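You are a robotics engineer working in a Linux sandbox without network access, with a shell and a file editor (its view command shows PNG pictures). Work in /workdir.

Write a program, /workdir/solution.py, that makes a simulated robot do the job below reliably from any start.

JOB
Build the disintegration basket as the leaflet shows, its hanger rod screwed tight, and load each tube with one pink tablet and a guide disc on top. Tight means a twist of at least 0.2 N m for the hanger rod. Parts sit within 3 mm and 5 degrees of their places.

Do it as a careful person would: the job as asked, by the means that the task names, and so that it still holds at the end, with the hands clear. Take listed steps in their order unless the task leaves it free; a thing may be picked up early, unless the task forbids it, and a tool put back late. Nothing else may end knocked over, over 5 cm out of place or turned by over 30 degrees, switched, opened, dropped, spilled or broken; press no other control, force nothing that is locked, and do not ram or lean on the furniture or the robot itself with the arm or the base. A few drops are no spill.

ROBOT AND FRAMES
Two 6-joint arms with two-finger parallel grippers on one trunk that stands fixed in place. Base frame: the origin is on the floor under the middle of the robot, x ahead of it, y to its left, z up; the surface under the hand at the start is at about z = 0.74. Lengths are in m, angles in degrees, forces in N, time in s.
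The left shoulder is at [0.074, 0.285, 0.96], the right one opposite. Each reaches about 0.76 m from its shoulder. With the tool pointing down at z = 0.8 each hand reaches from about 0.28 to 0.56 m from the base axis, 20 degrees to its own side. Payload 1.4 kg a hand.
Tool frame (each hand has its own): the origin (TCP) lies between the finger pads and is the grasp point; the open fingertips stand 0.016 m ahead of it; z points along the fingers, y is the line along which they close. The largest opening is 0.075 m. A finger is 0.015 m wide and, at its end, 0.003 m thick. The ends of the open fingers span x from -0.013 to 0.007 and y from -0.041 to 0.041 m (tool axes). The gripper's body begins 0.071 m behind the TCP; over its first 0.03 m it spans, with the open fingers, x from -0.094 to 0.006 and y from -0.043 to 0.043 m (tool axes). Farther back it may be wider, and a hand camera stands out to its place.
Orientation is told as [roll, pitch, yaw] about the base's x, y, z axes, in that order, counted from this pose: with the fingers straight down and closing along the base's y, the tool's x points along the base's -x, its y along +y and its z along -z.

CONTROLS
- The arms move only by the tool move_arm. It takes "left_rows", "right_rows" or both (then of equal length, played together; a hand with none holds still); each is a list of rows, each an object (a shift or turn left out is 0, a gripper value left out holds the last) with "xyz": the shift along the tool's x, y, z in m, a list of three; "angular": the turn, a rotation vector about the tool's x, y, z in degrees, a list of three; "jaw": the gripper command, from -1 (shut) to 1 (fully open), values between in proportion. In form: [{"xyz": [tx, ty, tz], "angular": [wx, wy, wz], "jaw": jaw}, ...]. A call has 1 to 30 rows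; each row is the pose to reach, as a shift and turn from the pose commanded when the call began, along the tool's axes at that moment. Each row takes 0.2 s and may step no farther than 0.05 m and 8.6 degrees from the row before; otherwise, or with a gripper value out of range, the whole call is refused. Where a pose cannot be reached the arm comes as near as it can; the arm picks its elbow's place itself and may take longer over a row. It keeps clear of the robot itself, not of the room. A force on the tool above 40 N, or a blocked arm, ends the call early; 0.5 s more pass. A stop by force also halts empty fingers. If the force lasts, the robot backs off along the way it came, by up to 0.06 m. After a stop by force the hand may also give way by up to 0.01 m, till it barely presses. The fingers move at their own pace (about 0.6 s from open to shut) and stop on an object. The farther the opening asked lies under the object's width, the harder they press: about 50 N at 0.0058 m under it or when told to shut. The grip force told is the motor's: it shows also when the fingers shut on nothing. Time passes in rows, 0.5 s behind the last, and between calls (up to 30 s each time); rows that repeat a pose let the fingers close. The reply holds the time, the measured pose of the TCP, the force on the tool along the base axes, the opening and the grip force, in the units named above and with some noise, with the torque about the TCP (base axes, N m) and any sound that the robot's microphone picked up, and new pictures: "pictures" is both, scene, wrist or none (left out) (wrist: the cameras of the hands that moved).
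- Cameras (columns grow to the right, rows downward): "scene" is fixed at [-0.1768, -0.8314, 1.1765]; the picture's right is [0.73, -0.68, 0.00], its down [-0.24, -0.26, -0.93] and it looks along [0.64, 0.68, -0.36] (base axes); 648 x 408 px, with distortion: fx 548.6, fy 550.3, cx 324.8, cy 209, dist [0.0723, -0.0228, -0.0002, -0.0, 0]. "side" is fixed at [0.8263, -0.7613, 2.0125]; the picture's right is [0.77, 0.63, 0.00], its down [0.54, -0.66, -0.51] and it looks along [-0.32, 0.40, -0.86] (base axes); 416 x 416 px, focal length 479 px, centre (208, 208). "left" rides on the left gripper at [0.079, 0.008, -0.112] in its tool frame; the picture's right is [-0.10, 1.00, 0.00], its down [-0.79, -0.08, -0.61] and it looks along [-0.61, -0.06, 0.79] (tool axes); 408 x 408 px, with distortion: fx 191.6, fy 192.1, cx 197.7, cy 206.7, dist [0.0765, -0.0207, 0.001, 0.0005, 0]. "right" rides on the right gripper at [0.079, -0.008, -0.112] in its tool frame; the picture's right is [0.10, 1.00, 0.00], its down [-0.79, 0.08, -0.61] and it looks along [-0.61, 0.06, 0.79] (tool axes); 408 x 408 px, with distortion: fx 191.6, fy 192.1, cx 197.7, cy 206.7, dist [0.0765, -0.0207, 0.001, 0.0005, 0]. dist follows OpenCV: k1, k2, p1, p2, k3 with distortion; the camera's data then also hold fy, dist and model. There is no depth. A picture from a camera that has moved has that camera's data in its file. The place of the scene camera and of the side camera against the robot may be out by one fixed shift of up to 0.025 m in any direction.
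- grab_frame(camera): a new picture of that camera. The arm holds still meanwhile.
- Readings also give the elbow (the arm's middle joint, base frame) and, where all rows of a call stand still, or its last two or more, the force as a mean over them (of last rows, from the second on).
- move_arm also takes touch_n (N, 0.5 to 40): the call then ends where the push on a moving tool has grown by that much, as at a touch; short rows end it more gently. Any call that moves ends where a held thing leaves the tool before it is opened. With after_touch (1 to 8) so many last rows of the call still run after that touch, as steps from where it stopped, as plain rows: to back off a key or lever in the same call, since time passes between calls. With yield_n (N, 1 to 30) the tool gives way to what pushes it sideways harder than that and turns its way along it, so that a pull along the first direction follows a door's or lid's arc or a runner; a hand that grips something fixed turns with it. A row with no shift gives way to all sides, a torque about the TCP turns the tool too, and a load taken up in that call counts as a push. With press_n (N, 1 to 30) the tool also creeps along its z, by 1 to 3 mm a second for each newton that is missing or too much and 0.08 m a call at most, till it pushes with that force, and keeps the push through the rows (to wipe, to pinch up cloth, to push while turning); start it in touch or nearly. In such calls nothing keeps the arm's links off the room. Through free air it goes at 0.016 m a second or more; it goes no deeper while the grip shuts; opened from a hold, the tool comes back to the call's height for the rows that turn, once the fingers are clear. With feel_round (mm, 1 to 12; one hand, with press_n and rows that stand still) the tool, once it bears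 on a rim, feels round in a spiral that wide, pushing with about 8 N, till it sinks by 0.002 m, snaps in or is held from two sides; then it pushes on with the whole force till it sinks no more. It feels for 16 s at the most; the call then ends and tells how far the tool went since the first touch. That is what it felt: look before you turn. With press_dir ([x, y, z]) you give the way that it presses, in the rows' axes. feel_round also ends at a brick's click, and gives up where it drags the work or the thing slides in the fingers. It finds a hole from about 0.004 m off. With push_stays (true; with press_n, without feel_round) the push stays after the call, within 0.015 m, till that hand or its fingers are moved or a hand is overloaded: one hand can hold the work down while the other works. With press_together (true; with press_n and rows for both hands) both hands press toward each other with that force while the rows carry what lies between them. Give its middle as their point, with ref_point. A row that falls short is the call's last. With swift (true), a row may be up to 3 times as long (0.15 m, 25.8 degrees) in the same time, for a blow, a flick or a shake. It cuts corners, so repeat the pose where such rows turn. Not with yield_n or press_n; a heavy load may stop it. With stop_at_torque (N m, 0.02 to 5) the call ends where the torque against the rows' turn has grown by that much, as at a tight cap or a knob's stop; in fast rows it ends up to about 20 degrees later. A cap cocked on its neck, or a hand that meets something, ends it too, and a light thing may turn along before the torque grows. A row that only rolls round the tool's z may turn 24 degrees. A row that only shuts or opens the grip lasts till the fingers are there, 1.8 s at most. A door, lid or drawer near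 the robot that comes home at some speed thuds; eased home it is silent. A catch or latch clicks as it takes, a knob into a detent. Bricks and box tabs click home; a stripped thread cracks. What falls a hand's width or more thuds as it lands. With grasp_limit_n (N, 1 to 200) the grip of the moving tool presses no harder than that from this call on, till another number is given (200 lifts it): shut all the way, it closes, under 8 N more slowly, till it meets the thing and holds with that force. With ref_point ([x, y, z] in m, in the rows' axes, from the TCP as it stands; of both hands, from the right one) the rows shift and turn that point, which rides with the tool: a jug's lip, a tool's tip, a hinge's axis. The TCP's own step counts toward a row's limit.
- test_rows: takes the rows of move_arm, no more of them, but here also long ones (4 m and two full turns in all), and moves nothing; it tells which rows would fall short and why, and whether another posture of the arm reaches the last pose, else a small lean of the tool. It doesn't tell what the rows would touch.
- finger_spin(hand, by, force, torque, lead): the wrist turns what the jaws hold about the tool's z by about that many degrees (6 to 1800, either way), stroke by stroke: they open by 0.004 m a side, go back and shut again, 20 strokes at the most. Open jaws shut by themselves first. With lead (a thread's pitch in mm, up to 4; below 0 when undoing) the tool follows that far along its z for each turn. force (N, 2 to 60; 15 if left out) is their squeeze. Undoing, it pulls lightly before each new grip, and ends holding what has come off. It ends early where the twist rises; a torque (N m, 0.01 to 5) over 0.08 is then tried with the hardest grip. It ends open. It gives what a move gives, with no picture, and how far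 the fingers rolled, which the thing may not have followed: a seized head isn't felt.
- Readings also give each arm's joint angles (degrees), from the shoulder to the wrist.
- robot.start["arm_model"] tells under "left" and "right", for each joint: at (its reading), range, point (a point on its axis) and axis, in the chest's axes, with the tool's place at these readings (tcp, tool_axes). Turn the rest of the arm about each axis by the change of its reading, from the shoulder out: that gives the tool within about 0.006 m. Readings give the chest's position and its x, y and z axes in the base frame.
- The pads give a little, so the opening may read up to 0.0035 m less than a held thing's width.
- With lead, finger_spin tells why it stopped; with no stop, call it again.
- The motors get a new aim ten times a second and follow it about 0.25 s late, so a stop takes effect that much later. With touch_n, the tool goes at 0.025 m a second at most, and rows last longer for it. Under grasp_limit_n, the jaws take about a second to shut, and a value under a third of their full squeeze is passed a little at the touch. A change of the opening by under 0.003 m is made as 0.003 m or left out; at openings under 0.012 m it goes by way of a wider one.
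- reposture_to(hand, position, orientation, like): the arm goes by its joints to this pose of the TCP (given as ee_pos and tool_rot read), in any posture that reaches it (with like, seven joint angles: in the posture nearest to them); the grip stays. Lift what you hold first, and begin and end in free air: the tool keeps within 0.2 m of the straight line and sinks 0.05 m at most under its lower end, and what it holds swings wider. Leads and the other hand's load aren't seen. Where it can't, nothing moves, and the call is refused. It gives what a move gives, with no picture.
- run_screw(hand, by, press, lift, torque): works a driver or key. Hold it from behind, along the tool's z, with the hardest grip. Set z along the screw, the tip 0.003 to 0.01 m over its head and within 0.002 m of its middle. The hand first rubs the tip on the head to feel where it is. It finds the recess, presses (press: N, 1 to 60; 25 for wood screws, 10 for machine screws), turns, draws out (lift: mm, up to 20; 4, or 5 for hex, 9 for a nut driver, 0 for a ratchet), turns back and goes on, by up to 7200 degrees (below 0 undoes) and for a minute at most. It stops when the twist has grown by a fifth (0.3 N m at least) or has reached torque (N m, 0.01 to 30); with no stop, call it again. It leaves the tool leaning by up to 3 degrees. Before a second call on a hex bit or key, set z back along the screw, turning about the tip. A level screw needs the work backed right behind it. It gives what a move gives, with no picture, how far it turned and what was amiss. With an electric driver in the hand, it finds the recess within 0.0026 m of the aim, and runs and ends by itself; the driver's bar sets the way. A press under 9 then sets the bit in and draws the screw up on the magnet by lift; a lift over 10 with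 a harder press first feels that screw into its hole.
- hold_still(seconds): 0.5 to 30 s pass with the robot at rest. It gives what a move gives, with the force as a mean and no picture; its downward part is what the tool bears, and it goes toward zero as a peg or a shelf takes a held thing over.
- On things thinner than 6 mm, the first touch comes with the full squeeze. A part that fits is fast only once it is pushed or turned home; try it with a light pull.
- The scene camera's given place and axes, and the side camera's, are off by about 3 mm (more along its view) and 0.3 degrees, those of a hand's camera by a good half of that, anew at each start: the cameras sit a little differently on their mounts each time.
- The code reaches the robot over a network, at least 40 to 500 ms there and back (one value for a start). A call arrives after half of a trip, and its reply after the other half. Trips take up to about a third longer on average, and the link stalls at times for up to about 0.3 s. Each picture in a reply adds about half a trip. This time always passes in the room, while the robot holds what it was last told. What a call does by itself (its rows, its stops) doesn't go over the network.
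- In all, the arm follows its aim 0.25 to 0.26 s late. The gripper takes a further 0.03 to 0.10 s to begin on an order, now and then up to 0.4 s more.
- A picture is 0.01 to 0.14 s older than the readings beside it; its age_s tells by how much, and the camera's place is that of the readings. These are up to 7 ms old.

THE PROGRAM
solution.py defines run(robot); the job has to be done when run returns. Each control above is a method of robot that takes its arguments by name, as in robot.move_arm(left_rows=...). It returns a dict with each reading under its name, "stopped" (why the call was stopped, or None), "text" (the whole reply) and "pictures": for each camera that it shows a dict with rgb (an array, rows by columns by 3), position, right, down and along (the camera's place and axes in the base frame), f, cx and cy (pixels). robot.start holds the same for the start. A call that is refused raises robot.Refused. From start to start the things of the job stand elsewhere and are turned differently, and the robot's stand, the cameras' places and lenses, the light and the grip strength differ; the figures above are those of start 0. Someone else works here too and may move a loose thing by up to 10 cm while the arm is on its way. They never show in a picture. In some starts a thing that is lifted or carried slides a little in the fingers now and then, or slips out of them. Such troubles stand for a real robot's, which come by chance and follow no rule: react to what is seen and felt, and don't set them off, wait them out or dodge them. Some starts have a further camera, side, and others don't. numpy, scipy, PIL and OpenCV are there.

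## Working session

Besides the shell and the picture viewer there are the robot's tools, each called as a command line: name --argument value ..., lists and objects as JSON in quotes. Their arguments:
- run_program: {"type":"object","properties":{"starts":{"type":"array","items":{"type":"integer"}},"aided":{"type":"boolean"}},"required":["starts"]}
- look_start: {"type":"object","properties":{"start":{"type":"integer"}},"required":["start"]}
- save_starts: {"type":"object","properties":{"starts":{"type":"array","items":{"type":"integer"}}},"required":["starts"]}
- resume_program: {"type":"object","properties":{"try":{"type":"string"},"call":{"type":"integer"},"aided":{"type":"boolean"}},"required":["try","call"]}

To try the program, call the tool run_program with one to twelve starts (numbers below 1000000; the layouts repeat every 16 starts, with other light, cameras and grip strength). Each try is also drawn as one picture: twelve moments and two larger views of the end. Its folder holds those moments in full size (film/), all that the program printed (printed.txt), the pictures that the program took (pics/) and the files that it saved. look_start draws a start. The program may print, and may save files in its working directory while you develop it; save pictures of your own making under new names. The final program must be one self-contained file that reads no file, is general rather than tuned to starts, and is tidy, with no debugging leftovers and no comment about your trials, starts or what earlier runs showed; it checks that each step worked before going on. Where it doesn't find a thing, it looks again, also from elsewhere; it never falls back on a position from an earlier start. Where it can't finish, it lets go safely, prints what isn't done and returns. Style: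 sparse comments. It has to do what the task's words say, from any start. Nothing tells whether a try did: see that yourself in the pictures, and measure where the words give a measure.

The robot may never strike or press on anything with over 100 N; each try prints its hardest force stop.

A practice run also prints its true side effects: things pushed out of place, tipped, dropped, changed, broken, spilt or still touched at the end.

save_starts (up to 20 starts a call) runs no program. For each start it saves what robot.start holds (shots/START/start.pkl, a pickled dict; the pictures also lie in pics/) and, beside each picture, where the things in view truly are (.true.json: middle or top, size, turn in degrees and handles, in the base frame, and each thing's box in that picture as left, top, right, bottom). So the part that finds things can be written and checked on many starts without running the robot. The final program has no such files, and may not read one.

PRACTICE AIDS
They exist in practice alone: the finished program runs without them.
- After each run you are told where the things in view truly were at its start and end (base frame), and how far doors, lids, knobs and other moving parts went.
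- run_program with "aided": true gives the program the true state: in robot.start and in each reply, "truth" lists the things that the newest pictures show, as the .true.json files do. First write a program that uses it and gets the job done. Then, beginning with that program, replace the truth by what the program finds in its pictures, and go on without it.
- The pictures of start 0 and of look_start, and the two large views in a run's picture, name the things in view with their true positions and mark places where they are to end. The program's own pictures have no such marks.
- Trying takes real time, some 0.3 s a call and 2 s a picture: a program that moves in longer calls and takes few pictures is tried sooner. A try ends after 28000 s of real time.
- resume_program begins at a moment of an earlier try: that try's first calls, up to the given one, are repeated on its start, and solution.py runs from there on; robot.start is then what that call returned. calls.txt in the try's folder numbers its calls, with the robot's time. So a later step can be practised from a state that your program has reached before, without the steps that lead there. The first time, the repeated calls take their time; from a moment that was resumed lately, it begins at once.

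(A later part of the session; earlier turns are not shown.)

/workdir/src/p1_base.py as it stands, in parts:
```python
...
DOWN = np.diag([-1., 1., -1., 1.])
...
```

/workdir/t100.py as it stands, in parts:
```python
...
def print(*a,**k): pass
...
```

```bash
cd /workdir && cat src/p7_site.py
```

```text
# ---------------------------------------------------------------- the workplace

PARK = (-30, 0.2, 1.0, 0)
SURVEY = [(-15, 0.26, 0.98, 0), (12, 0.26, 0.98, 0), (42, 0.26, 0.98, 0),
          (45, 0.44, 0.98, 15), (28, 0.44, 0.98, 15), (10, 0.44, 0.98, 15), (-10, 0.44, 0.98, 15)]
ELSEWHERE = [(0, 0.19, 0.95, -15), (30, 0.19, 0.95, -15), (55, 0.3, 0.98, 0),
             (48, 0.55, 0.97, 32), (34, 0.55, 0.97, 32), (20, 0.55, 0.97, 32), (4, 0.55, 0.97, 32), (-14, 0.55, 0.97, 32)]
OWN_WIDTH = 0.45  # to either side of the stand; what lies farther out is likely somebody else's
AMPLE_ROOM, LEAST_ROOM, DETOUR_COST = 50 * MM, 15 * MM, 0.04
SEATS = {TUBE: at(HOLES) @ shift(z=TUBE_LEN / 2 - POCKET_DEPTH),
         LID: shift(z=np.array([LID_TOP])),
         ROD: shift(z=np.array([HUB_TOP + 4 * MM])),
         TABLET: at(HOLES) @ shift(z=LID_TOP + 8 * MM),
         DISC: at(HOLES) @ shift(z=LID_TOP + 0.2 * MM)}
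FINDERS = {TUBE: find_tubes, LID: find_lid, ROD: find_holder, DISC: find_discs, TABLET: find_tablets}


class Workplace:
    """The arms, and what they have seen of the bench."""

    def __init__(self, robot):
        self.robot = robot
        self.arms = [Arm(robot, side) for side in ('left', 'right')]
        self.active = None
        self.base = None
        self.fixed, self.loose, self.fitted, self.unseated = [], [], [], []
        self.furniture, self.fences, self.holder = [], [], None
        self.empty = {kind: list(range(len(seats))) for kind, seats in SEATS.items()}
        self.failures = []

    @property
    def wanted(self):
        return {kind: len(seats) for kind, seats in self.empty.items()}

    @property
    def rod_in_holder(self):
        return at([*self.holder.place[:2], TABLE + HOLDER_FLOOR + ROD_LEN])

    def failures_of(self, kind, place):
        return sum(other is kind and norm((spot - place)[:2]) < 0.012 for other, spot in self.failures)

    def on_base(self, place):
        return norm((place - self.base[:3, 3])[:2]) < PLATE_R + 5 * MM

    def on_bench(self, place):
        """Whether a place is well behind the front edge of the bench."""
        return (place - self.base[:3, 3]) @ self.base[:3, 0] > -0.2

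    def solids(self, but=None):
        return self.fixed + self.fences + [solid for thing in self.loose + self.fitted if thing is not but for solid in thing.solids]

    def other_hand(self, arm):
        return post(at(self.arms[arm is self.arms[0]].tool[:3, 3] - [0, 0, 0.03]), 0.11, 0.4)

    def room(self, arm, joints, solids, opening, far=0.04):
        frames = [arm.root @ frame for frame in link_frames(joints)]
        riding = np.vstack([hand_balls(opening), arm.load])
        return np.minimum(clearance(solids + BODY, frames[3], riding, far), clearance(solids, frames[1], FOREARM_BALLS, far))

    def go(self, arm, goal, opening=None, look=False):
        """Takes the arm to these joint angles by the one of a few ways that best keeps its distance without much detour."""
        if np.isnan(goal).any():
            raise Setback('out of reach')
        if self.active not in (None, arm):
            self.park()
        self.active = arm
        solids = self.solids() + [self.other_hand(arm)]
        last_width = arm.opening if opening is None else opening
        widths = max(arm.opening, last_width), last_width

        def raised(q):
            above = arm.solve(shift(z=np.array([0.03, 0.06, 0.1, 0.15])) @ arm.pose(q))
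            return [q, *above[~np.isnan(above).any(1)], *(q - np.outer([0.1, 0.2, 0.35, 0.55], [0, 1, 0, 0, 0, 0]))]

        def gaps(joints, widths, far):
            return np.concatenate([self.room(arm, part, solids, width, far) for part, width in zip(np.array_split(joints, len(widths)), widths)])

        def piece(a, b, *widths):
            joints = np.linspace(a, b, int(abs(a - b).max() / 0.025) + 2)
            places, gap = forward(joints)[:, :3, 3], gaps(joints, widths, AMPLE_ROOM)
            steps = np.r_[0, norm(np.diff(places, axis=0))]
            cost = steps @ (DETOUR_COST + (1 - gap / AMPLE_ROOM) ** 2) + MM * steps.any()
            return SimpleNamespace(joints=joints, places=places, gap=gap, steps=steps, cost=cost)

        ups = [piece(arm.joints, q, widths[0]) for q in raised(arm.joints)]
        downs = [piece(q, goal, widths[1]) for q in raised(goal)]
        ends = [(up.cost + down.cost + DETOUR_COST * norm(up.places[-1] - down.places[0]), up, down) for up in ups for down in downs]
        best = (np.inf,)
        _n = 0  #D
        for least_cost, up, down in sorted(ends, key=lambda pair: pair[0]):
            if least_cost > best[0] - 2 * MM:
                break
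            _n += 1  #D
            way = [up] * (up is not ups[0]) + [piece(up.joints[-1], down.joints[0], *widths)] + [down] * (down is not downs[0])
            gap, gone = np.concatenate([part.gap for part in way]), np.concatenate([part.steps for part in way]).cumsum()
            tight = (np.minimum(LEAST_ROOM, np.minimum(gap[0] + 0.1 * gone, gap[-1] + 0.1 * (gone[-1] - gone))) - gap).max()
            cost = sum(part.cost for part in way) + 10 * max(tight, 0) + (tight > 6 * MM)
            best = min(best, (cost, tight, gap, np.vstack([part.joints for part in way])), key=lambda option: option[0])
        _, tight, gap, joints = best
        print('  go', arm.side, _n, round(_ * 1e3), round(tight * 1e3), (arm.pose(goal)[:3, 3] * 1e3).round(), (goal / DEG).round())  #D
        if tight > 6 * MM or gap[-1] < 0:
            raise Setback('no clear way')
        corners = (joints[:, None] == joints).all(-1).sum(1) > 1
        corners[[0, -1]] = True
        arm.travel(eased(joints, np.clip(gaps(joints, widths, 0.08) * np.where(corners, 0.4, 1), 0.015, 0.08)), opening=opening, look=look)
        arm.check()
        return arm.look() if look else None

    def park(self):
        arm, self.active = self.active, None
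        self.go(arm, arm.station(*PARK))
        self.active = None

    def survey(self, stations, aside=0):
        views = []
        for arm in sorted(self.arms, key=lambda arm: arm is not self.active):
            for swing, *rest in stations:
                with suppress(Setback):
                    views.append(self.go(arm, arm.station(swing + aside, *rest), 0, look=True))
        return views

    def calibration_poses(self, arm, view, base, count=6):
        """Postures of wide variety, well above the bench, from which the camera sees the base."""
        random = np.random.default_rng(0)
        places = base[:3, 3] + random.uniform([-0.25, -0.2, 0.14], [0.03, 0.2, 0.3], (40000, 3))
        yaw, lean, roll = random.uniform([-2.5, -1, -0.6], [2.5, 0.6, 0.6], (40000, 3)).T
        tools = at(places) @ rot(Z, yaw) @ rot(Y, lean) @ rot(X, roll) @ DOWN
        q = arm.solve(tools, 6 * DEG)
        seen = carry(inv(tools @ arm.mount), base[None, :3, 3])[:, 0]
        uv = view.image_of(seen) - view.centre
        good = (abs(q[:, 0]) < 1.2) & (norm(seen) < 0.34) & (abs(uv - [0, -105]) < [120, 45]).all(1)
        q, tools = q[good], tools[good]
        behind = block(base @ shift(x=0.28), 0.4, 2, 1)
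        q = q[clearance([block(base, 2, 2, 0.12), behind, *BODY, self.other_hand(arm)], tools, hand_balls(0)[::3]) > 0.01]
        chosen = [arm.joints]
        for _ in range(count if len(q) else 0):
            chosen.append(q[norm((q[:, None] - chosen) * [3, 2, 2, 1, 1, 0.6]).min(1).argmax()])
        return sorted(chosen[1:], key=lambda q: q[5])

    def calibrate(self, views):
        """Finds the base and the errors of the arms. Returns the views with those taken on the way."""
        calibration = Calibration(self.arms, [spot_fingertip([view for view in views if view.arm is arm]) for arm in self.arms])

        def add(view):
            fit = spot_base(view)
            if fit:
                calibration.add(view, fit)
            return view

        for view in views:
            add(view)
        if not calibration.sightings:
            views += map(add, self.survey(ELSEWHERE))
        if not calibration.sightings:
            raise Setback('the lower plate was not found')
        calibration.solve()
        base = calibration.base
        self.fixed = [block(base @ shift(z=-0.02), 0.6, 1.4, 0.13), block(base @ shift(x=0.34), 0.3, 0.7, 0.22)]
        for arm in self.arms[::-1]:
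            own = next(view for view in views if view.arm is arm)
            for q in self.calibration_poses(arm, own, base):
                with suppress(Setback):
                    views.append(add(self.go(arm, q, look=True)))
        calibration.solve()
        print('calibration', len(calibration.sightings), norm(calibration.misses).round(1), calibration.x[:3], [a.offset / DEG for a in self.arms])  #D
        self.calibration = calibration  #D
        self.base = calibration.base
        for view in views:
            view.update()
        balance_colours(views, self.base)
        return views

    def support(self, pose, kind, reach=0.008):
        """How far up a thing has to go to rest on the bench or the furniture; None if that is more than reach either way."""
        lifts = np.arange(-reach, reach, 0.25 * MM)
        balls = kind.balls * [0.25, 0.25, 1, 1] if is_upright(pose) else kind.balls
        free = clearance([solid for solid in self.fixed if solid.bears], shift(z=lifts) @ pose, balls) > 0
        return lifts[free.argmax()] if free.any() and not free[0] else None

    def on_support(self, pose, kind, reach=0.008):
        return shift(z=self.support(pose, kind, reach) or 0) @ pose

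    def across(self, place):
        return (place - self.base[:3, 3]) @ self.base[:3, 1]

    def merit(self, kind, fit):
        """High for a find that is well seen, lies within the job's part of the bench and rests on something."""
        merit = fit.quality - 3 * max(abs(self.across(fit.place)) - OWN_WIDTH, 0) - self.on_base(fit.place)
        if self.furniture and kind is not ROD:
            merit -= 0.3 * (self.support(fit.pose, kind) is None)
            merit -= 0.5 * any(solid.distance(fit.place) < 4 * MM for solid in self.fixed if solid.half[2] > 0.015)
        return merit

    def likeliest(self, kind, fits, count):
        """The best of the finds, without those that repeat a better one; a few more if some are doubtful."""
        things = []
        for thing in sorted((Thing(kind, fit.pose, self.merit(kind, fit)) for fit in fits), key=lambda thing: -thing.merit):
            if thing.merit > 0.15 and all(norm((thing.place - other.place)[:2]) > kind.apart for other in things):
                things.append(thing)
        things.sort(key=lambda thing: 0.1 * self.failures_of(kind, thing.place) - thing.merit)
        return things[:count + 2 * any(thing.merit < 0.35 for thing in things[:count])]

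    def take_stock(self, views, furnish):
        """Finds the things that are still wanted, and if asked also the furniture. Tells whether all were well seen."""
        plan, wanted = Plan(views, self.base, -0.27, 0.36, 0.64), self.wanted
        fits = {kind: FINDERS[kind](plan) for kind, count in wanted.items() if count}
        if furnish:
            self.furniture = []
            things = [thing for kind in fits for thing in self.likeliest(kind, fits[kind], wanted[kind])]
            self.furniture = furniture(plan, self.base, things)
        if ROD in fits and (furnish or self.holder is None or self.failures_of(ROD, self.holder.place)):
            self.holder = next(iter(self.likeliest(ROD, fits[ROD], 1)), self.holder)
        self.fixed = self.furniture + ([Solid(self.holder.pose, HOLDER)] if self.holder else [])
        things = [thing for kind in fits if kind is not ROD for thing in self.likeliest(kind, fits[kind], wanted[kind])]
        for thing in things:
            thing.pose = self.on_support(thing.pose, thing.kind)
        if wanted[ROD] and self.holder:
            things.append(Thing(ROD, self.rod_in_holder, self.holder.merit))
        for kind in fits:  #D
            print(kind.name, [(round(float(f.merit), 2), *(f.place * 1e3).round().astype(int).tolist()) for f in self.likeliest(kind, fits[kind], wanted[kind] + 2)])  #D
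        self.loose = things + self.unseated
        edges = [side * max([OWN_WIDTH + 0.02] + [side * self.across(thing.place) + 0.07 for thing in things]) for side in (-1, 1)]
        self.fences = [block(self.base @ shift(0.1, edge + 0.3 * np.sign(edge), TABLE - PLATE_Z), 0.5, 0.6, 0.12) for edge in edges]
        return all(self.in_sight(kind) >= count for kind, count in wanted.items())

    def in_sight(self, kind):
        return sum(thing.kind is kind and thing.merit > 0.35 for thing in self.loose)

    def look_round(self, views=(), furnish=False):
        """Takes stock of the bench, and looks again from elsewhere if something is missing."""
        aside = 7 * np.sin(2.4 * len(self.failures))
        views = list(views) or self.survey(SURVEY, aside)
        if not views:
            raise Setback('the bench cannot be seen')
        self.check_basket(views)
        if not self.take_stock(views, furnish):
            self.take_stock(views + self.survey(ELSEWHERE, aside), furnish)

    def is_seated(self, lid):
        off = untwist(inv(self.base @ SEATS[LID][0]) @ lid)
        return abs(off[:3]).max() < 3 * MM and norm(off[3:5]) < 2 * DEG and abs(off[5]) < 5 * DEG

    def mark_fitted(self, kind, k):
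        self.empty[kind].remove(k)
        if kind in (TUBE, LID, ROD):
            self.fitted.append(Thing(kind, self.base @ SEATS[kind][k]))

    def check_basket(self, views):
        """A part that slipped from the hand may have fallen onto its seat, and a tube may have been knocked out."""
        def fit(shape, seat, room, reaches=(3, 2, 1.5)):
            return Fit(best_views(views, seat[:3, 3]) or views, shape, seat, room, reaches)

        def was_tried(kind, k):
            return k in self.empty[kind] and self.failures_of(kind, (self.base @ SEATS[kind][k])[:3, 3]) > 0

        self.unseated = []
        if was_tried(LID, 0):
            seat = self.base @ SEATS[LID][0] @ shift(z=2 * MM)
            lid = max((fit(lid_shape, seat @ rot(Z, turn * DEG), slack(5, 3, 3, 6), (6, 4, 3, 2, 1.5)) for turn in (0, -20, 20)),
                      key=lambda lid: lid.quality)
            print('  lid', round(lid.quality, 2), untwist(inv(seat) @ lid.pose) / ([MM] * 3 + [DEG] * 3))  #D
            if lid.quality > 0.65 and self.is_seated(lid.pose):
                self.mark_fitted(LID, 0)
            elif lid.quality > 0.65:
                self.unseated = [Thing(LID, lid.pose)]
        if self.empty[LID] and not self.unseated:
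            for k, seat in enumerate(self.base @ SEATS[TUBE]):
                quality = fit(rim_shape, seat, slack(1, 1, 0.01, 0.01)).quality
                print('  rim', k, round(quality, 2), k in self.empty[TUBE])  #D
                if was_tried(TUBE, k) and quality > 0.6:
                    self.mark_fitted(TUBE, k)
                elif k not in self.empty[TUBE] and quality < 0.3:
                    self.fitted = [tube for tube in self.fitted if norm(tube.place - seat[:3, 3]) > TUBE_R]
                    self.empty[TUBE].append(k)
```

```bash
cd /workdir && cat src/p8_hand.py src/z_run.py src/dev.py off.py build.py sub.py d.sh
```

```text
# ---------------------------------------------------------------- taking and setting down

GAPE, RAKE_GAP = 10 * MM, 10 * MM
PECKS = [radius * MM * np.array([np.cos(2.4 * k), np.sin(2.4 * k), 0]) for k, radius in enumerate([0, 0, *np.linspace(1, 3, 14)])]


def turned_like(pose, model):
    """The pose, spun about its own z to lie as near as it can to the model."""
    return pose @ rot(Z, bearing((inv(pose) @ model)[:3, 0]))


class Hands(Workplace):
    def is_hidden(self, thing, place, view):
        return thing.kind in (TABLET, DISC) and sight_room(self.solids(thing), place, view.eye - place) < 0.3 * thing.kind.width

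    def sight(self, thing, view):
        """Measures a resting thing anew. The size of a small thing tells its distance badly, so it is taken
        to lie on its line of sight, as near as can be to where it was. One that is missed a second time in a place where
        it has been found again only shows badly from here."""
        kind = thing.kind
        if self.is_hidden(thing, thing.place, view):
            print('  sight hidden')  #D
            return
        spin = 4 if kind is LID or not is_upright(thing.pose) else 0.01
        fit = Fit([view], kind.shape, thing.pose, slack_about(inv(thing.pose) @ at(thing.place), slack(3, 1.5, 0.3, spin)), (6, 4, 3, 2, 1.5))
        ray, moved = unit(fit.place - view.eye), fit.place - thing.place
        across = max(1.3 * MM, norm(np.cross(ray, moved)))
        weights = ray / np.array([across, across, 1.2 * MM]) ** 2
        back = (weights @ moved) / (weights @ ray) * (kind is not LID)
        print('  sight', kind.name, round(fit.quality, 2), fit.count, (moved - back * ray) * 1e3, round(back * 1e3, 1))  #D
        if fit.quality > (0.2 if kind is ROD else 0.3):
            thing.pose = at(-back * ray) @ fit.pose
        elif not self.failures_of('unseen', thing.place):
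            self.failures.append(('unseen', thing.place))
            self.loose.remove(thing)
            raise Setback(f'the {kind.name} is not where it was')

    def pick(self, thing, leg):
        arm, kind = leg.arm, thing.kind
        deeper = (kind is DISC) * min(max(self.failures_of(kind, thing.place) - 1, 0), 2) * MM
        grasp = inv(thing.pose) @ shift(z=-deeper) @ leg.pick
        self.robot.tag = 'hover'  #D
        self.sight(thing, self.go(arm, arm.solve(shift(z=kind.lift) @ leg.pick), kind.width + GAPE, look=True))
        arm.descend(thing.pose @ grasp, (0.024, 0.014, 0.007))
        self.robot.tag = 'at'  #D
        self.sight(thing, arm.look())
        tool = thing.pose @ grasp
        arm.settle(shift(z=0.007) @ tool, MM, 3)
        arm.descend(tool, (0.004, 0.002))
        if kind is TABLET:
            arm.sink(tool, np.arange(0, 7, 2) * MM, 3.5 * MM)
        else:
            arm.creep(tool)
        if kind is DISC:
            arm.settle(tool, 1.2 * MM, 12, 0.7 * MM)
            arm.relax(tool)
        print('  tips', (carry(arm.tool, FINGER)[:, 2].min() - thing.place[2] - kind.bottom) * 1e3, arm.miss(tool)[:3] * 1e3)  #D
        arm.look()  #D
        arm.jaws(kind.shut, 6, grasp_limit_n=kind.squeeze)
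        print('  width', arm.opening, arm.reply[arm.side + '_finger_force'])  #D
        hold = inv(arm.tool) @ thing.pose
        if not self.grips(arm, kind) or arm.reply[arm.side + '_finger_force'] < 3:
            arm.jaws(kind.width + GAPE)
            arm.rise(kind.lift)
            raise Setback(f'the {kind.name} was missed')
        self.loose.remove(thing)
        arm.held, arm.hold = thing, shift(y=-hold[1, 3]) @ hold @ rot(X, np.pi * (inv(hold)[2, 3] < 0))
        arm.descend(tool, [h for h in (0.008, 0.016, 0.028, 0.04) if kind is ROD])
        arm.rise(kind.lift - (arm.tool - tool)[2, 3])

    def awkwardness(self, kind, pose, solids):
        """The cost of the best grip on a thing."""
        goal = Goal(kind, pose, solids, kind.lift, GAPE)
        return min((goal.table(arm)[0] + kind.grip_costs).min() for arm in self.arms)

    def plan_drag(self, thing, solids):
        """The arm, the pose of its shut fingers and the move that best bring a thing to where it can be gripped.
        A flat thing is drawn by its top, a lying tube is raked from behind."""
        kind, random = thing.kind, np.random.default_rng(len(self.failures))
        if is_upright(thing.pose):
            ways = [(way, [0, 0, kind.top]) for way in circle((0, 0, 0), 1, 16, 0)[0] if kind not in (TUBE, ROD)]
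        else:
            along = unit(thing.pose[:3, 2] * [1, 1, 0])
            ways = [(way, [0, 0, 4 * MM] - (behind + RAKE_GAP + 3 * MM) * way) for line, behind in ((along, TUBE_LEN / 2), (np.cross(along, [0, 0, 1]), TUBE_R))
                    for way in (line, -line)]
        yaw, lean, roll = random.uniform([-np.pi, 0, -np.pi], [np.pi, 60 * DEG, np.pi], (12000, 3)).T
        turns = facing(yaw, lean) @ rot(Z, roll)
        tips = carry(turns, hand_balls(0)[hand_balls(0)[:, 2] > 14 * MM, :3])
        turns = at(-tips[np.arange(len(tips)), tips[..., 2].argmin(1)]) @ turns
        options = []
        for (way, touch), arm in itertools.product(ways, self.arms):
            tools = at(thing.place + touch) @ turns
            tools = tools[arm.reaches(tools)][:500]
            costs = np.zeros(len(tools))
            for length in np.arange(0, 0.091, 0.015):
                pose, raised = at(length * way) @ thing.pose, at(length * way + [0, 0, 1.5 * MM])
                if length and (clearance(solids + BODY, raised @ thing.pose[None], kind.balls)[0] < MM or not self.on_bench(pose[:3, 3])):
                    break
                costs = np.maximum(costs, Goal(kind, pose, solids, 0.03, -kind.width).judge(arm, raised @ tools))
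                if not np.isfinite(costs).any():
                    break
                if length > 0.02:
                    options.append((costs.min() + 40 * length, arm, tools[costs.argmin()], length * way))
        best = (np.inf,)
        for cost, arm, tool, move in sorted(options, key=lambda option: option[0]):
            if cost + 3 < best[0]:
                farther = norm((thing.place + move - arm.root[:3, 3])[:2]) - norm((thing.place - arm.root[:3, 3])[:2])
                cost += min(self.awkwardness(kind, at(move) @ thing.pose, solids), 40 + 200 * farther)
                best = min(best, (cost, arm, tool, move), key=lambda option: option[0])
        print('DRAG', kind.name, thing.place * 1e3, len(options), best[0], best[1:] and (best[1].side, best[3] * 1e3, best[1].solve(best[2]) / DEG, round(np.arccos(-best[2][2, 2]) / DEG)))  #D
        return best[1:]

    def drag(self, thing, arm, tool, move):
        before, length = thing.place, norm(move) + RAKE_GAP * (not is_upright(thing.pose))
        self.robot.tag = 'drag'  #D
        self.sight(thing, self.go(arm, arm.solve(shift(z=0.03) @ tool), 0, look=True))
        tool = at((thing.place - before) * [1, 1, 0]) @ tool
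        arm.descend(tool, (0.02, 0.014, 0.01))
        arm.settle(shift(z=0.009) @ tool, MM, 3)
        arm.sink(shift(z=0.009) @ tool, np.arange(2, 14 if is_upright(thing.pose) else 10, 2) * MM, 2.5 * MM)
        print('  down', arm.miss(tool)[:3] * 1e3); arm.look()  #D
        press, high = (arm.pressing(3 * MM), arm.miss(tool)[2]) if is_upright(thing.pose) else (np.eye(4), 0)
        arm.push(*[at(way * unit(move)) @ shift(z=high * max(1 - way / 0.015, 0)) @ press @ tool for way in np.arange(0, length + MM, 0.003)])
        print('  dragged', arm.miss(at(move) @ tool)[:3] * 1e3); arm.look()  #D
        thing.pose = at(move) @ thing.pose
        arm.rise(0.03)

    @staticmethod
    def grips(arm, kind):
        return max(kind.width - 4.5 * MM, kind.shut + 1.5 * MM) < arm.opening < kind.width + 2 * MM

    def see_slide(self, arm, view, level, fit, room):
        """The fit of a held thing that has slid in the fingers, if a second picture bears that out."""
        shape, guess = arm.held.kind.shape, view.tool @ arm.hold
        slides = [level @ shift(z=rise * MM) @ rot(Y, turn * DEG) @ inv(level) @ guess for rise in range(-24, 7, 3) for turn in (-7, 0, 7)]
        slid = Fit([view], shape, max((Fit([view], shape, slide, room) for slide in slides), key=lambda fit: fit.count).pose, room)
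        print('  slid', fit.count, slid.count, (slid.pose - guess)[:3, 3] * 1e3, untwist(inv(view.tool) @ slid.pose @ inv(arm.hold))[3:] / DEG)  #D
        if slid.count > 1.25 * fit.count + 5:
            arm.rise(0.02)
            other = arm.look()
            counts = [Fit([other], shape, other.tool @ inv(view.tool) @ pose, room).count for pose in (fit.pose, slid.pose)]
            print('  SLID?', counts)  #D
            return slid if counts[1] > 1.15 * counts[0] else None

    def see_load(self, arm, view, may_slide=True):
        """Measures how the thing lies in the fingers, where it may have slid up or down, or turned."""
        kind, guess = arm.held.kind, view.tool @ arm.hold
        if not self.grips(arm, kind):
            raise Setback(f'the {kind.name} slipped out')
        if self.is_hidden(arm.held, guess[:3, 3], view):
            return
        pinch = view.tool @ shift(z=0.01)
        level = at(pinch[:3, 3]) @ rot(Z, bearing(pinch[:3, 1]) - np.pi / 2)
        room = slack_about(inv(guess) @ level, [kind.depth_slack, 0.3 * MM, 1.2 * MM, 0.7 * DEG, kind.turn_slack, 0.7 * DEG])
        if kind is DISC:
            pose, clearness = match_bores(view, guess, room)
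            pose, seen = turned_like(pose, guess), clearness > 0.06
        else:
            fit = Fit([view], kind.shape, guess, room)
            if may_slide and kind is not TABLET:
                fit = self.see_slide(arm, view, level, fit, room) or fit
            pose, seen = fit.pose, fit.count > 12
            clearness = fit.count, fit.quality  #D
        hold = inv(view.tool) @ pose
        print('  load', np.round(clearness, 2), (pose - guess)[:3, 3] * 1e3, untwist(hold @ inv(arm.hold))[3:] / DEG)  #D
        if seen:
            arm.hold = hold

    def let_go(self, arm, gape, rise=0.035):
        thing = arm.held
        thing.pose = arm.tool @ arm.hold
        arm.jaws(thing.kind.width + gape, 4)
        arm.held = None
        arm.take_lead()
        arm.rise(rise)
        return thing

    def bring(self, leg):
        """Carries the held thing to high over its seat. Returns its pose in the seat, spun as the grip has it."""
        arm, end = leg.arm, leg.end
        pose = min(end.pose @ end.kind.turns, key=lambda turn: norm(untwist(inv(turn) @ leg.place @ arm.hold)[3:]))
        if end.kind is not LID:
            pose = turned_like(pose, leg.place @ arm.hold)
        self.robot.tag = 'gate'  #D
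        self.go(arm, arm.solve(shift(z=end.rise) @ pose @ inv(arm.hold), 0), look=True)
        return pose

    def line_up(self, leg, pose, see_seat, over, within=0.8 * MM):
        """Looks and corrects until the held thing hangs so far over its seat. Returns the tool pose that puts it home."""
        arm = leg.arm
        for _ in range(5):
            view = arm.look()
            self.robot.tag = 'low'  #D
            self.see_load(arm, view)
            tool = see_seat(view) @ pose @ inv(arm.hold)
            turned = norm(untwist(inv(leg.place) @ tool)[3:5]) > 5 * DEG
            if turned and leg.end.judge(arm, (pose @ inv(arm.hold))[None])[0] == np.inf:
                raise Setback(f'the {arm.held.kind.name} has turned in the fingers')
            miss = arm.miss(over @ tool)
            if norm(miss[:2]) < within and abs(miss[2]) < 2.5 * MM:
                break
            if miss[2] > 6 * MM:
                arm.descend(over @ tool, [h for h in (0.05, 0.02, 0.009, 0.004, 0) if h < miss[2] - 0.002])
            arm.settle(over @ tool, 0.75 * within)
        return tool

    def enter(self, leg, see_seat, entry, depth):
        """Lowers the held thing into a seat whose mouth it meets at this height over its place. Where it lands on the rim,
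        which also tells how far it is from the camera, it is tried a little to one side. Returns the tool pose that puts it home."""
        arm, pose = leg.arm, self.bring(leg)
        for aside in PECKS:
            tool = self.line_up(leg, pose, see_seat, at(aside) @ shift(z=entry + 3.5 * MM))
            mouth, home = at(aside) @ shift(z=entry) @ tool, tool @ arm.hold
            level = arm.foot(mouth)[2]
            arm.sink(mouth, np.arange(MM, depth + 4 * MM, 2 * MM), 5 * MM)
            print('  enter', aside * 1e3, arm.miss(mouth)[:3] * 1e3)  #D
            self.robot.tag = 'rim'  #D
            view = arm.look()
            self.see_load(arm, view, may_slide=False)
            sunk = level - arm.foot(arm.tool)[2]
            print('  sunk', round(sunk * 1e3, 1))  #D
            if sunk > 0.6 * depth:
                return home @ inv(arm.hold)
            if sunk < -12 * MM:
                break
            ray = view.eye - arm.foot(arm.tool)
            arm.hold = inv(arm.tool) @ at(ray / max(ray[2], 0.05) * (sunk - np.clip(sunk, -MM, 1.3 * MM))) @ arm.tool @ arm.hold
            arm.creep(shift(z=14 * MM) @ mouth, shift(z=3.5 * MM) @ mouth)
        raise Setback(f'the {arm.held.kind.name} does not go in')


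def run(robot):
    job = Job(robot)
    try:
        job.set_up()
        job.work()
    except Exception as error:
        print('Stopped:', error)
    job.finish()
    print('Not done: ' + '; '.join(job.undone()) if job.undone() else 'The basket is built and loaded.')


# ================================================================ development only
import pickle as _pickle, time as _time, traceback as _tb, io as _io, base64 as _b64, sys as _sys
np.set_printoptions(precision=2, suppress=True, linewidth=200)
_print = print
RESUME = None


class Halt(Exception):
    pass


def print(*a, **k):
    if 'file' in k: return _print(*a, **k)
    with open('dbg.txt', 'a') as f: _print(*a, file=f, **k)


class _P(_pickle.Pickler):
    def persistent_id(s, o):
        if isinstance(o, Logged): return 'robot'
        if isinstance(o, dict) and 'stopped' in o and 'text' in o: return 'reply'
        if isinstance(o, (type, Kind)):
            return next((n for n, v in globals().items() if v is o and n != 'SimpleNamespace'), None)


def undump(data, robot):
    u = _pickle.Unpickler(_io.BytesIO(data))
    u.persistent_load = lambda n: robot if n == 'robot' else robot.start if n == 'reply' else globals()[n]
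    return u.load()


class Logged:
    def __init__(s, robot, first=0):
        s._r = robot; s.start = robot.start; s.Refused = robot.Refused; s.log = [('start', {}, robot.start)]; s.tag = ''; s.first = first

    def __getattr__(s, name):
        def call(**kw):
            rep = getattr(s._r, name)(**kw)
            s.log.append((name, dict(kw, tag=s.tag), dict(rep)))
            return rep
        return call

    @property
    def n(s): return s.first + len(s.log) - 1

    setbacks = 0

    def setback(s):
        s.setbacks += 1
        if s.setbacks > 7: raise Halt

    def disc(s, arm):
        return [(round(t['centre'][0] * 1e3), round(t['centre'][1] * 1e3), round(t['centre'][2] * 1e3), t['tilt']) for t in arm.reply.get('truth', []) if 'disc' in t['name'] and t['centre'][2] > 0.83]

    def dump(s, job):
        with open(f'st{s.n}.pkl', 'wb') as f: _P(f).dump(job)
        print('DUMP', s.n)

    def save(s, **extra):
        _pickle.dump(dict(log=s.log, first=s.first, **extra), open('log.pkl', 'wb'))


def main(job):
    if job.base is None: job.set_up()
    job.work()
    job.finish()
    _print('undone', job.undone())


def run(robot):
    robot = Logged(robot, RESUME[0] if RESUME else 0)
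    job = undump(_b64.b64decode(RESUME[1]), robot) if RESUME else Job(robot)
    try:
        main(job)
    except Halt:
        pass
    except Exception:
        _tb.print_exc(file=_sys.stdout)
    robot.dump(job)
    robot.save()
import glob,sys,os,json
exec(''.join(open(f).read() for f in sorted(glob.glob('/workdir/src/p[0-9]*.py'))+['/workdir/src/dev.py']));print=_print
def load(run):
    d=_pickle.load(open(glob.glob(f'/workdir/runs/{run}/log.pkl')[-1],'rb'));L=d['log']
    class R: start=L[0][2]
    arms=[Arm(R,s) for s in('left','right')];V=[]
    for i,(name,kw,rep) in enumerate(L):
        for a in arms:
            if a.side+'_width' in rep: a.take(rep)
            if i and a.side in (rep.get('pictures') or {}):
                v=View(a,rep['pictures'][a.side]);v.tag=kw.get('tag');v.i=i;v.rep=rep;V.append(v)
    return arms,V,d
def truth(d):
    T={}
    for name,kw,rep in d['log']:
        for t in rep.get('truth',[]): T[(t['name'],tuple(np.round(t['centre'],2)))]=t
    return list(T.values())
def save(f,im): cv2.imwrite(f,np.clip(im,0,255).astype(np.uint8)[...,::-1] if im.ndim==3 else np.clip(im,0,255).astype(np.uint8))
def tile(ims,cols):
    ims=list(ims)+[ims[0]*0]*(-len(ims)%cols)
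    return np.vstack([np.hstack(ims[k:k+cols]) for k in range(0,len(ims),cols)])
def calibrated(run):
    arms,V,d=load(run);C=Calibration(arms,np.ones((2,3)))
    for v in V:
        f=spot_base(v)
        if f:C.add(v,f)
    C.solve()
    for v in V:v.update()
    return arms,V,d,C
def lay(k):
    """calibrated survey of layout k; truth in my frame"""
    run=f'00[67]_start{k+16}';arms,V,d=load(run);c=_pickle.load(open('/workdir/v/cal16.pkl','rb'))[k];C=Calibration(arms,np.ones((2,3)));C.x=c['x']
    for arm,*e in zip(arms,*C.errors(C.x)): arm.root,arm.offset,arm.mount=e
    for v in V:v.update()
    g=inv(_pickle.load(open('/workdir/v/gauge.pkl','rb'))[run])
    T=[dict(t,p=carry(g,np.array([t['centre']]))[0]) for t in c['truth']]
    return arms,V,C,T
_lay=lay
def lay(k):
    arms,V,C,T=_lay(k)
    balance_colours(V,C.base)
    return arms,V,C,T
def state(run,call=None):
    fs=glob.glob(f'/workdir/runs/{run}*/st*.pkl');f=max(fs,key=lambda f:int(f.split('/st')[-1][:-4])) if call is None else [f for f in fs if f.endswith(f'/st{call}.pkl')][-1]
    class R: start={}
    return undump(open(f,'rb').read(),R)
def replay(run):
    """job at the end, and the views of the run with its calibration"""
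    job=state(run);d=_pickle.load(open(glob.glob(f'/workdir/runs/{run}*/log.pkl')[-1],'rb'));V=[]
    for i,(name,kw,rep) in enumerate(d['log']):
        for a in job.arms:
            if a.side+'_width' in rep: a.take(rep)
            rows=kw.get(a.side+'_rows')
            if rows and kw.get('pictures'): a.slack=0.
            if i and a.side in (rep.get('pictures') or {}):
                v=View(a,rep['pictures'][a.side]);v.tag=kw.get('tag');v.i=i+d.get('first',0);v.rep=rep;V.append(v)
    return job,V,d
def crop(v,p,size=(96,96),S=5,gain=1.3,fits=()):
    u=v.pixel(np.array(p)[None])[0].round();w,h=size
    im=cv2.resize(cv2.getRectSubPix(v.rgb,size,(float(u[0])+.5,float(u[1])+.5)),None,fx=S,fy=S,interpolation=cv2.INTER_CUBIC)*gain
    for (shape,T),c in zip(fits,[(255,0,0),(255,255,0),(0,255,0),(255,0,255)]):
        for pts in shape(carry(inv(T),v.eye[None])[0]).values():
            for q in (v.pixel(carry(T,pts[0]))-u+[w/2-1,h/2-1]+.5)*S: cv2.circle(im,tuple(q.round().astype(int).tolist()),1,c,-1)
    cv2.putText(im,f'{getattr(v,"i","")} {getattr(v,"tag","")}',(3,14),0,.5,(255,255,0),1)
    return im
def surveyed(run):
    """job with the first stock-taking's views"""
    job,V,d=replay(run)
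    n=min(int(f.split('/st')[-1][:-4]) for f in glob.glob(f'/workdir/runs/{run}*/st*.pkl'))
    return state(run,n),[v for v in V if v.i<=n],d
def lazy(run):
    """job, log and a generator of views"""
    job=state(run);d=_pickle.load(open(glob.glob(f'/workdir/runs/{run}*/log.pkl')[-1],'rb'))
    def gen(lo=0,hi=1e9,tags=None):
        for i,(name,kw,rep) in enumerate(d['log']):
            for a in job.arms:
                if a.side+'_width' in rep: a.take(rep)
                if kw.get(a.side+'_rows') and kw.get('pictures'): a.slack=0.
                c=i+d.get('first',0)
                if i and a.side in (rep.get('pictures') or {}) and lo<=c<=hi and (tags is None or kw.get('tag') in tags):
                    v=View(a,rep['pictures'][a.side]);v.tag=kw.get('tag');v.i=c;v.rep=rep;yield v
    return job,gen,d

class Stop(BaseException): pass
def rerun(run,call,until,d=None):
    """the job from a dumped state on a robot that repeats the logged replies"""
    d=d or _pickle.load(open(glob.glob(f'/workdir/runs/{run}*/log.pkl')[-1],'rb'));L=d['log'];first=d.get('first',0)
    class Rep:
        class Refused(Exception): pass
        start=next(L[k][2] for k in range(call-first,-1,-1) if 'time' in L[k][2]) if 'time' in L[call-first][2] else L[call-first][2]
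        tag='';n=call
        def __getattr__(s,name):
            def f(**kw):
                s.n+=1
                if s.n>until or s.n-first>=len(L) or L[s.n-first][0]!=name: raise Stop
                return L[s.n-first][2]
            return f
        def dump(s,j): pass
        def setback(s): pass
        def disc(s,a): return ''
    r=Rep();r.start=dict(L[call-first][2])
    job=undump(open(glob.glob(f'/workdir/runs/{run}*/st{call}.pkl')[-1],'rb').read(),r)
    return job
import sys,glob,re,base64
# build.py final | dev [x_name] [run:call]
parts=sorted(glob.glob('src/p[0-9]*.py'))
final=sys.argv[1]=='final'
extra=['src/z_run.py'] if final else ['src/dev.py']+['src/'+a+'.py' for a in sys.argv[1:] if a.startswith('x_')]
s=''.join(open(f).read() for f in parts+extra)
if final: s=''.join(l for l in s.splitlines(True) if not l.rstrip().endswith('#D'))
for a in sys.argv[1:]:
    if ':' in a:
        r,c=a.split(':');f=glob.glob(f'runs/{r}*/st{c}.pkl')[-1]
        s+=f'\nRESUME = ({c}, {base64.b64encode(open(f,"rb").read())!r})\n'
open('solution.py','w').write(s)
compile(s,'solution.py','exec')
def sub(f,a,b):
    f=f if '/' in f else __import__('glob').glob(f'/workdir/src/{f}*.py')[0]
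    s=open(f).read();assert s.count(a)>=1,(f,a);open(f,'w').write(s.replace(a,b))
def between(f,a,b,new):
    f=f if '/' in f else __import__('glob').glob(f'/workdir/src/{f}*.py')[0]
    s=open(f).read();i=s.index(a);j=s.index(b,i) if b else len(s);open(f,'w').write(s[:i]+new+s[j:])
#!/bin/bash
# d.sh run: setbacks and disc summary
for r in runs/$1*; do echo ${r#runs/}; grep -E "SETB|FETCH|DRAG|  hole|  wipe" $r/dbg.txt | cut -c1-${2:-110}
grep -E "^DISC|touch|stir|eased" -h $r/dbg.txt | awk '/DISC/{printf " | %s L%s ", $2,$(NF-2)} /touch|eased/{match($0,/\] -?[0-9.]+ \[/); printf "%s%s ", substr($1,1,1), substr($0,RSTART+2,RLENGTH-4)} /stir/{printf "."} END{print ""}'; done
```

```bash
cd /workdir && cat > t111.py <<'EOF'
import glob,re
rows=[]
for f in sorted(glob.glob('runs/04[5-9]*/dbg.txt')+glob.glob('runs/05*/dbg.txt')):
    for l in open(f):
        m=re.match(r'  DOWN (\d) (\S+) (\S+) (\S+) (\d+) \[(.*?)\] (.*)',l)
        if m:
            tr=eval(m[7]); d=[t for t in tr if t[0].endswith('disc')]
            rows.append((f.split('/')[1],float(m[2]),float(m[3]),float(m[4]),int(m[5]),d,[t for t in tr if not t[0].endswith('disc')]))
import numpy as np
cls={}
for r in rows:
    d=r[5]
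    c='nodisc' if not d else 'stuck' if max(x[1] for x in d)>.8 else 'flat' if d[0][1]<.773 else 'tumbled'
    cls.setdefault(c,[]).append(r)
for c,v in cls.items():
    a=np.array([r[1:4] for r in v]);print(c,len(v),'pink',np.quantile(a[:,0],[0,.05,.5,.95,1]),'flat',np.quantile(a[:,1],[0,.05,.5,.95,1]),'stuck',np.quantile(a[:,2],[0,.05,.5,.95,1]))
for r in cls['stuck']: print(r[:5],r[5])
for r in cls.get('tumbled',[]): print('T',r[:5],r[5])
for r in cls['nodisc']:
    if r[1]<.25: print('N',r)
EOF
python3 t111.py; cat runs/050_start135/dbg.txt | grep -n -E "^DISC|touch|stir|eased|DOWN" | tail -50 | cut -c1-170
```

```text
nodisc 89 pink [0.02 0.03 0.48 0.51 0.53] flat [0.01 0.01 0.01 0.66 0.87] stuck [0.01  0.01  0.02  0.422 0.72 ]
flat 56 pink [-0.02  0.01  0.03  0.05  0.05] flat [0.24   0.3725 0.59   0.755  0.84  ] stuck [0.01 0.01 0.01 0.13 0.19]
stuck 19 pink [-0.01   0.008  0.04   0.047  0.11 ] flat [0.01 0.01 0.01 0.02 0.02] stuck [0.28  0.415 0.69  0.752 0.77 ]
tumbled 1 pink [0.04 0.04 0.04 0.04 0.04] flat [0.15 0.15 0.15 0.15 0.15] stuck [0.03 0.03 0.03 0.03 0.03]
('049_start120', 0.04, 0.01, 0.59, 14) [('e disc', 0.839, 14)]
('049_start120', 0.04, 0.01, 0.72, 14) [('e disc', 0.839, 19)]
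('049_start125', 0.11, 0.01, 0.61, 19) [('e disc', 0.838, 19)]
('050_start129', 0.04, 0.01, 0.73, 16) [('e disc', 0.839, 14)]
('050_start129', 0.04, 0.01, 0.72, 14) [('e disc', 0.839, 14)]
('050_start132', 0.01, 0.01, 0.69, 14) [('e disc', 0.839, 13)]
('050_start134', 0.04, 0.02, 0.6, 18) [('e disc', 0.839, 14)]
('050_start134', -0.01, 0.01, 0.75, 19) [('e disc', 0.839, 22)]
('050_start134', 0.03, 0.01, 0.66, 33) [('e disc', 0.839, 33)]
('050_start134', 0.04, 0.02, 0.71, 35) [('e disc', 0.839, 36)]
('050_start134', 0.04, 0.01, 0.72, 31) [('e disc', 0.839, 33)]
('050_start134', 0.04, 0.02, 0.72, 32) [('e disc', 0.839, 34)]
('050_start134', 0.04, 0.02, 0.74, 32) [('e disc', 0.838, 34)]
('050_start134', 0.03, 0.01, 0.43, 39) [('e disc', 0.837, 41)]
('050_start134', 0.04, 0.01, 0.63, 39) [('e disc', 0.836, 40)]
('050_start134', 0.03, 0.01, 0.62, 16) [('e disc', 0.84, 16)]
('050_start135', 0.04, 0.01, 0.59, 38) [('e disc', 0.839, 39)]
('050_start135', 0.02, 0.01, 0.77, 26) [('e disc', 0.836, 27)]
('050_start135', 0.03, 0.01, 0.28, 53) [('e disc', 0.839, 54)]
T ('050_start134', 0.04, 0.15, 0.03, 32) [('e disc', 0.775, 39)]
N ('049_start120', 0.03, 0.6, 0.03, 29, [], [])
N ('049_start123', 0.05, 0.63, 0.03, 43, [], [('tablet', 0.763, 0)])
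N ('049_start124', 0.03, 0.6, 0.01, 36, [], [('tablet', 0.763, 0)])
N ('049_start125', 0.04, 0.46, 0.02, 32, [], [('tablet', 0.763, 0)])
N ('049_start128', 0.03, 0.66, 0.01, 36, [], [('tablet', 0.763, 0)])
N ('049_start131', 0.03, 0.34, 0.01, 34, [], [('tablet', 0.763, 0)])
N ('049_start131', 0.03, 0.34, 0.01, 41, [], [('tablet', 0.763, 0)])
N ('049_start131', 0.02, 0.01, 0.72, 18, [], [])
N ('049_start131', 0.03, 0.5, 0.04, 41, [], [])
N ('050_start126', 0.03, 0.66, 0.01, 13, [], [('tablet', 0.763, 0)])
N ('050_start129', 0.04, 0.74, 0.02, 45, [], [('tablet', 0.763, 0)])
N ('050_start130', 0.05, 0.72, 0.12, 61, [], [('tablet', 0.763, 0)])
N ('050_start132', 0.03, 0.26, 0.05, 45, [], [])
N ('050_start134', 0.03, 0.02, 0.71, 15, [], [('tablet', 0.763, 0)])
N ('050_start134', 0.04, 0.66, 0.01, 47, [], [('tablet', 0.763, 0)])
N ('050_start135', 0.03, 0.87, 0.01, 55, [], [('tablet', 0.763, 0)])
867:DISC 1 [ 442.1  -103.97  758.81] ('left', 6.8, True, 30, 30) call 747
905:DISC 1 [450.   -17.35 758.91] ('left', 6.9, True, 30, 30) call 783
932:  touch [1.14 0.17 0.76] 4.9 [(477, 154, 846, 2)]
934:  stir [ 0.03 -0.44  0.39] 4.5 [(477, 154, 846, 6)] [2.7, -0.7, 1.8]
936:  stir [-1.92  0.65 -2.87] 1.2 [(475, 154, 843, 22)] [-0.7, 0.0, 1.1]
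938:  stir [-2.29  1.58 -4.52] -0.4 [(475, 155, 842, 29)] [-1.4, 0.2, 3.3]
940:  eased [-2.38  1.79 -4.42] -0.3 [(475, 155, 842, 29)]
944:  DOWN 1 0.04 0.01 0.59 38 [  5.68   2.48 166.08] [('e disc', 0.839, 39), ('tablet', 0.763, 0)]
955:  DOWN 1 0.02 0.01 0.77 26 [  6.46   1.31 108.69] [('e disc', 0.836, 27), ('tablet', 0.763, 0)]
968:  DOWN 1 0.02 0.62 0.02 27 [  6.45   2.22 107.12] [('e disc', 0.771, 0), ('tablet', 0.763, 0)]
970:DISC 2 [ 440.38 -241.79  758.99] ('right', 7.4, True, 33, 32) call 838
1006:  touch [ 0.32  0.84 -1.7 ] 4.1 []
1008:  stir [-0.12 -0.68 -1.27] 4.5 [] [-2.1, -2.5, -0.4]
1010:  stir [-0.27  0.27 -1.2 ] 4.5 [] [-2.3, -2.9, -0.4]
1012:  stir [ 0.34  0.84 -3.15] 2.5 [] [-2.2, -2.0, 0.7]
1014:  stir [ 1.14  1.09 -6.07] -0.4 [] [2.0, 1.0, 2.3]
1016:  eased [ 0.78  1.3  -5.94] -0.2 []
1020:  DOWN 2 0.03 0.87 0.01 55 [-4.2   0.25 87.7 ] [('tablet', 0.763, 0)]
1022:DISC 0 [ 441.75 -150.15  758.8 ] ('left', 8.7, True, 30, 30) call 878
1058:DISC 3 [ 441.4  -195.99  758.98] ('right', 10.0, True, 37, 38) call 912
1089:  touch [-0.73  1.76  0.25] 5.3 [(498, 112, 846, 2)]
1091:  stir [-0.48 -0.64 -2.51] 2.5 [(499, 109, 843, 2)] [0.8, -0.5, -0.2]
1093:  stir [ 0.38 -0.26 -4.78] 0.2 [(500, 109, 841, 2)] [-1.3, -0.4, 0.5]
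1095:  eased [ 0.19 -0.23 -4.06] 0.9 [(500, 109, 841, 2)]
1099:  DOWN 3 0.04 0.56 0.01 18 [ -4.14   1.7  163.15] [('e disc', 0.771, 0)]
1101:DISC 0 [456.99 -67.44 750.88] ('left', 10.1, True, 25, 25) call 946
1134:  touch [-0.83 -0.32 -1.97] 6.7 [(500, 173, 850, 42)]
1136:  stir [ 0.65  0.85 -3.81] 4.8 [(501, 174, 848, 42)] [0.1, -0.4, 0.0]
1138:  stir [ 0.04  1.   -5.61] 3.0 [(501, 174, 846, 42)] [1.1, -0.3, -0.2]
1140:  stir [ 0.23  0.55 -8.07] 0.4 [(501, 174, 844, 42)] [1.3, -0.1, 2.8]
1142:  eased [ 0.36  0.4  -8.06] 0.4 [(501, 174, 844, 42)]
1146:  DOWN 0 0.03 0.01 0.28 53 [  6.32   1.71 143.05] [('tablet', 0.763, 0), ('e disc', 0.839, 54)]
1148:DISC 4 [ 457.12 -113.51  751.  ] ('left', 12.1, True, 27, 28) call 987
1171:DISC 4 [ 445.76 -159.42  758.82] ('left', 12.4, True, 33, 32) call 1006
1199:  touch [0.15 0.14 0.61] 5.7 [(501, 170, 839, 54), (530, 122, 845, 6)]
1201:  stir [-1.69  0.35 -1.87] 3.2 [(501, 170, 839, 54), (529, 122, 844, 22)] [1.3, -0.3, 1.8]
1203:  stir [-1.67  0.79 -1.96] 3.2 [(501, 170, 839, 55), (529, 122, 843, 23)] [-0.4, 0.0, 1.3]
1205:  stir [-1.41  0.31 -2.23] 2.9 [(501, 170, 840, 55), (529, 122, 843, 23)] [-0.4, -1.0, 2.1]
1207:  stir [-2.7   0.68 -4.19] 0.9 [(501, 170, 840, 55), (529, 122, 842, 35)] [-0.4, 0.9, 4.1]
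1209:  stir [-2.78  1.11 -4.35] 0.7 [(501, 170, 840, 55), (528, 122, 842, 36)] [0.1, 0.2, 3.8]
1211:  stir [-2.24  1.38 -4.75] 0.3 [(501, 170, 839, 55), (528, 123, 842, 36)] [-3.7, 1.1, 4.0]
1213:  eased [-2.58  1.53 -5.01] 0.1 [(501, 170, 839, 55), (528, 123, 842, 39)]
1217:  DOWN 4 0.05 0.61 0.01 31 [ -0.92   0.78 113.55] [('tablet', 0.763, 0), ('e disc', 0.771, 0)]
1219:DISC 5 [ 457.22 -113.45  750.78] ('left', 13.4, True, 30, 30) call 1044
1255:  touch [ 0.78  0.21 -0.21] 5.9 [(501, 170, 839, 55), (533, 157, 852, 27)]
1257:  stir [-0.48  0.78 -3.27] 2.8 [(501, 170, 839, 55), (531, 157, 849, 27)] [1.5, -1.2, 0.9]
1259:  stir [-0.93  1.17 -4.21] 1.8 [(501, 171, 839, 55), (531, 157, 848, 27)] [-0.7, -0.6, 2.8]
1261:  stir [-1.27  1.11 -6.37] -0.4 [(501, 171, 839, 55), (530, 156, 846, 27)] [-0.3, -1.2, 2.5]
1263:  eased [-1.33  0.88 -6.2 ] -0.2 [(501, 171, 839, 55), (530, 156, 846, 27)]
1267:  DOWN 5 0.01 0.61 0.02 57 [ -1.1    1.73 100.24] [('tablet', 0.763, 0), ('e disc', 0.771, 0)]
```

```bash
cd /workdir && ls runs | grep -E "start(31|47|63|127|15)$"; for r in $(ls runs | grep -E "start(47|63|127)$"); do echo == $r; grep -E "FETCH|DRAG|SETB" runs/$r/dbg.txt | cut -c1-150 | head -12; done
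```

```text
007_start31
039_start47
040_start63
050_start127
== 039_start47
FETCH tube [826.42 274.99 778.81] None call 38
DRAG tube [826.42 274.99 778.81] 0 inf ()
SETBACK the tube cannot be reached call 38
FETCH tube [826.53 275.46 778.9 ] None call 55
DRAG tube [826.53 275.46 778.9 ] 0 inf ()
SETBACK the tube cannot be reached call 55
DRAG tube [825.79 274.68 778.93] 0 inf ()
FETCH tube [825.79 274.68 778.93] ('left', 19.3, 77, 20) call 276
SETBACK the tube is not where it was call 280
FETCH tube [826.58 275.12 778.82] None call 297
DRAG tube [826.58 275.12 778.82] 0 inf ()
SETBACK the tube cannot be reached call 297
== 040_start63
SETBACK the tube is not where it was call 216
SETBACK a disc sticks in its hole call 876
== 050_start127
FETCH tube [827.57 275.15 778.81] None call 37
DRAG tube [827.57 275.15 778.81] 0 inf ()
SETBACK the tube cannot be reached call 37
FETCH tube [825.95 274.6  779.01] ('left', 19.4, 81, 13) call 54
SETBACK the tube was missed call 70
FETCH tube [873.54 285.08 752.65] None call 87
DRAG tube [873.54 285.08 752.65] 0 inf ()
SETBACK the tube cannot be reached call 87
FETCH tube [873.4  283.9  752.26] None call 103
DRAG tube [873.4  283.9  752.26] 0 inf ()
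SETBACK the tube cannot be reached call 103
DRAG tube [874.32 284.73 752.76] 0 inf ()
```

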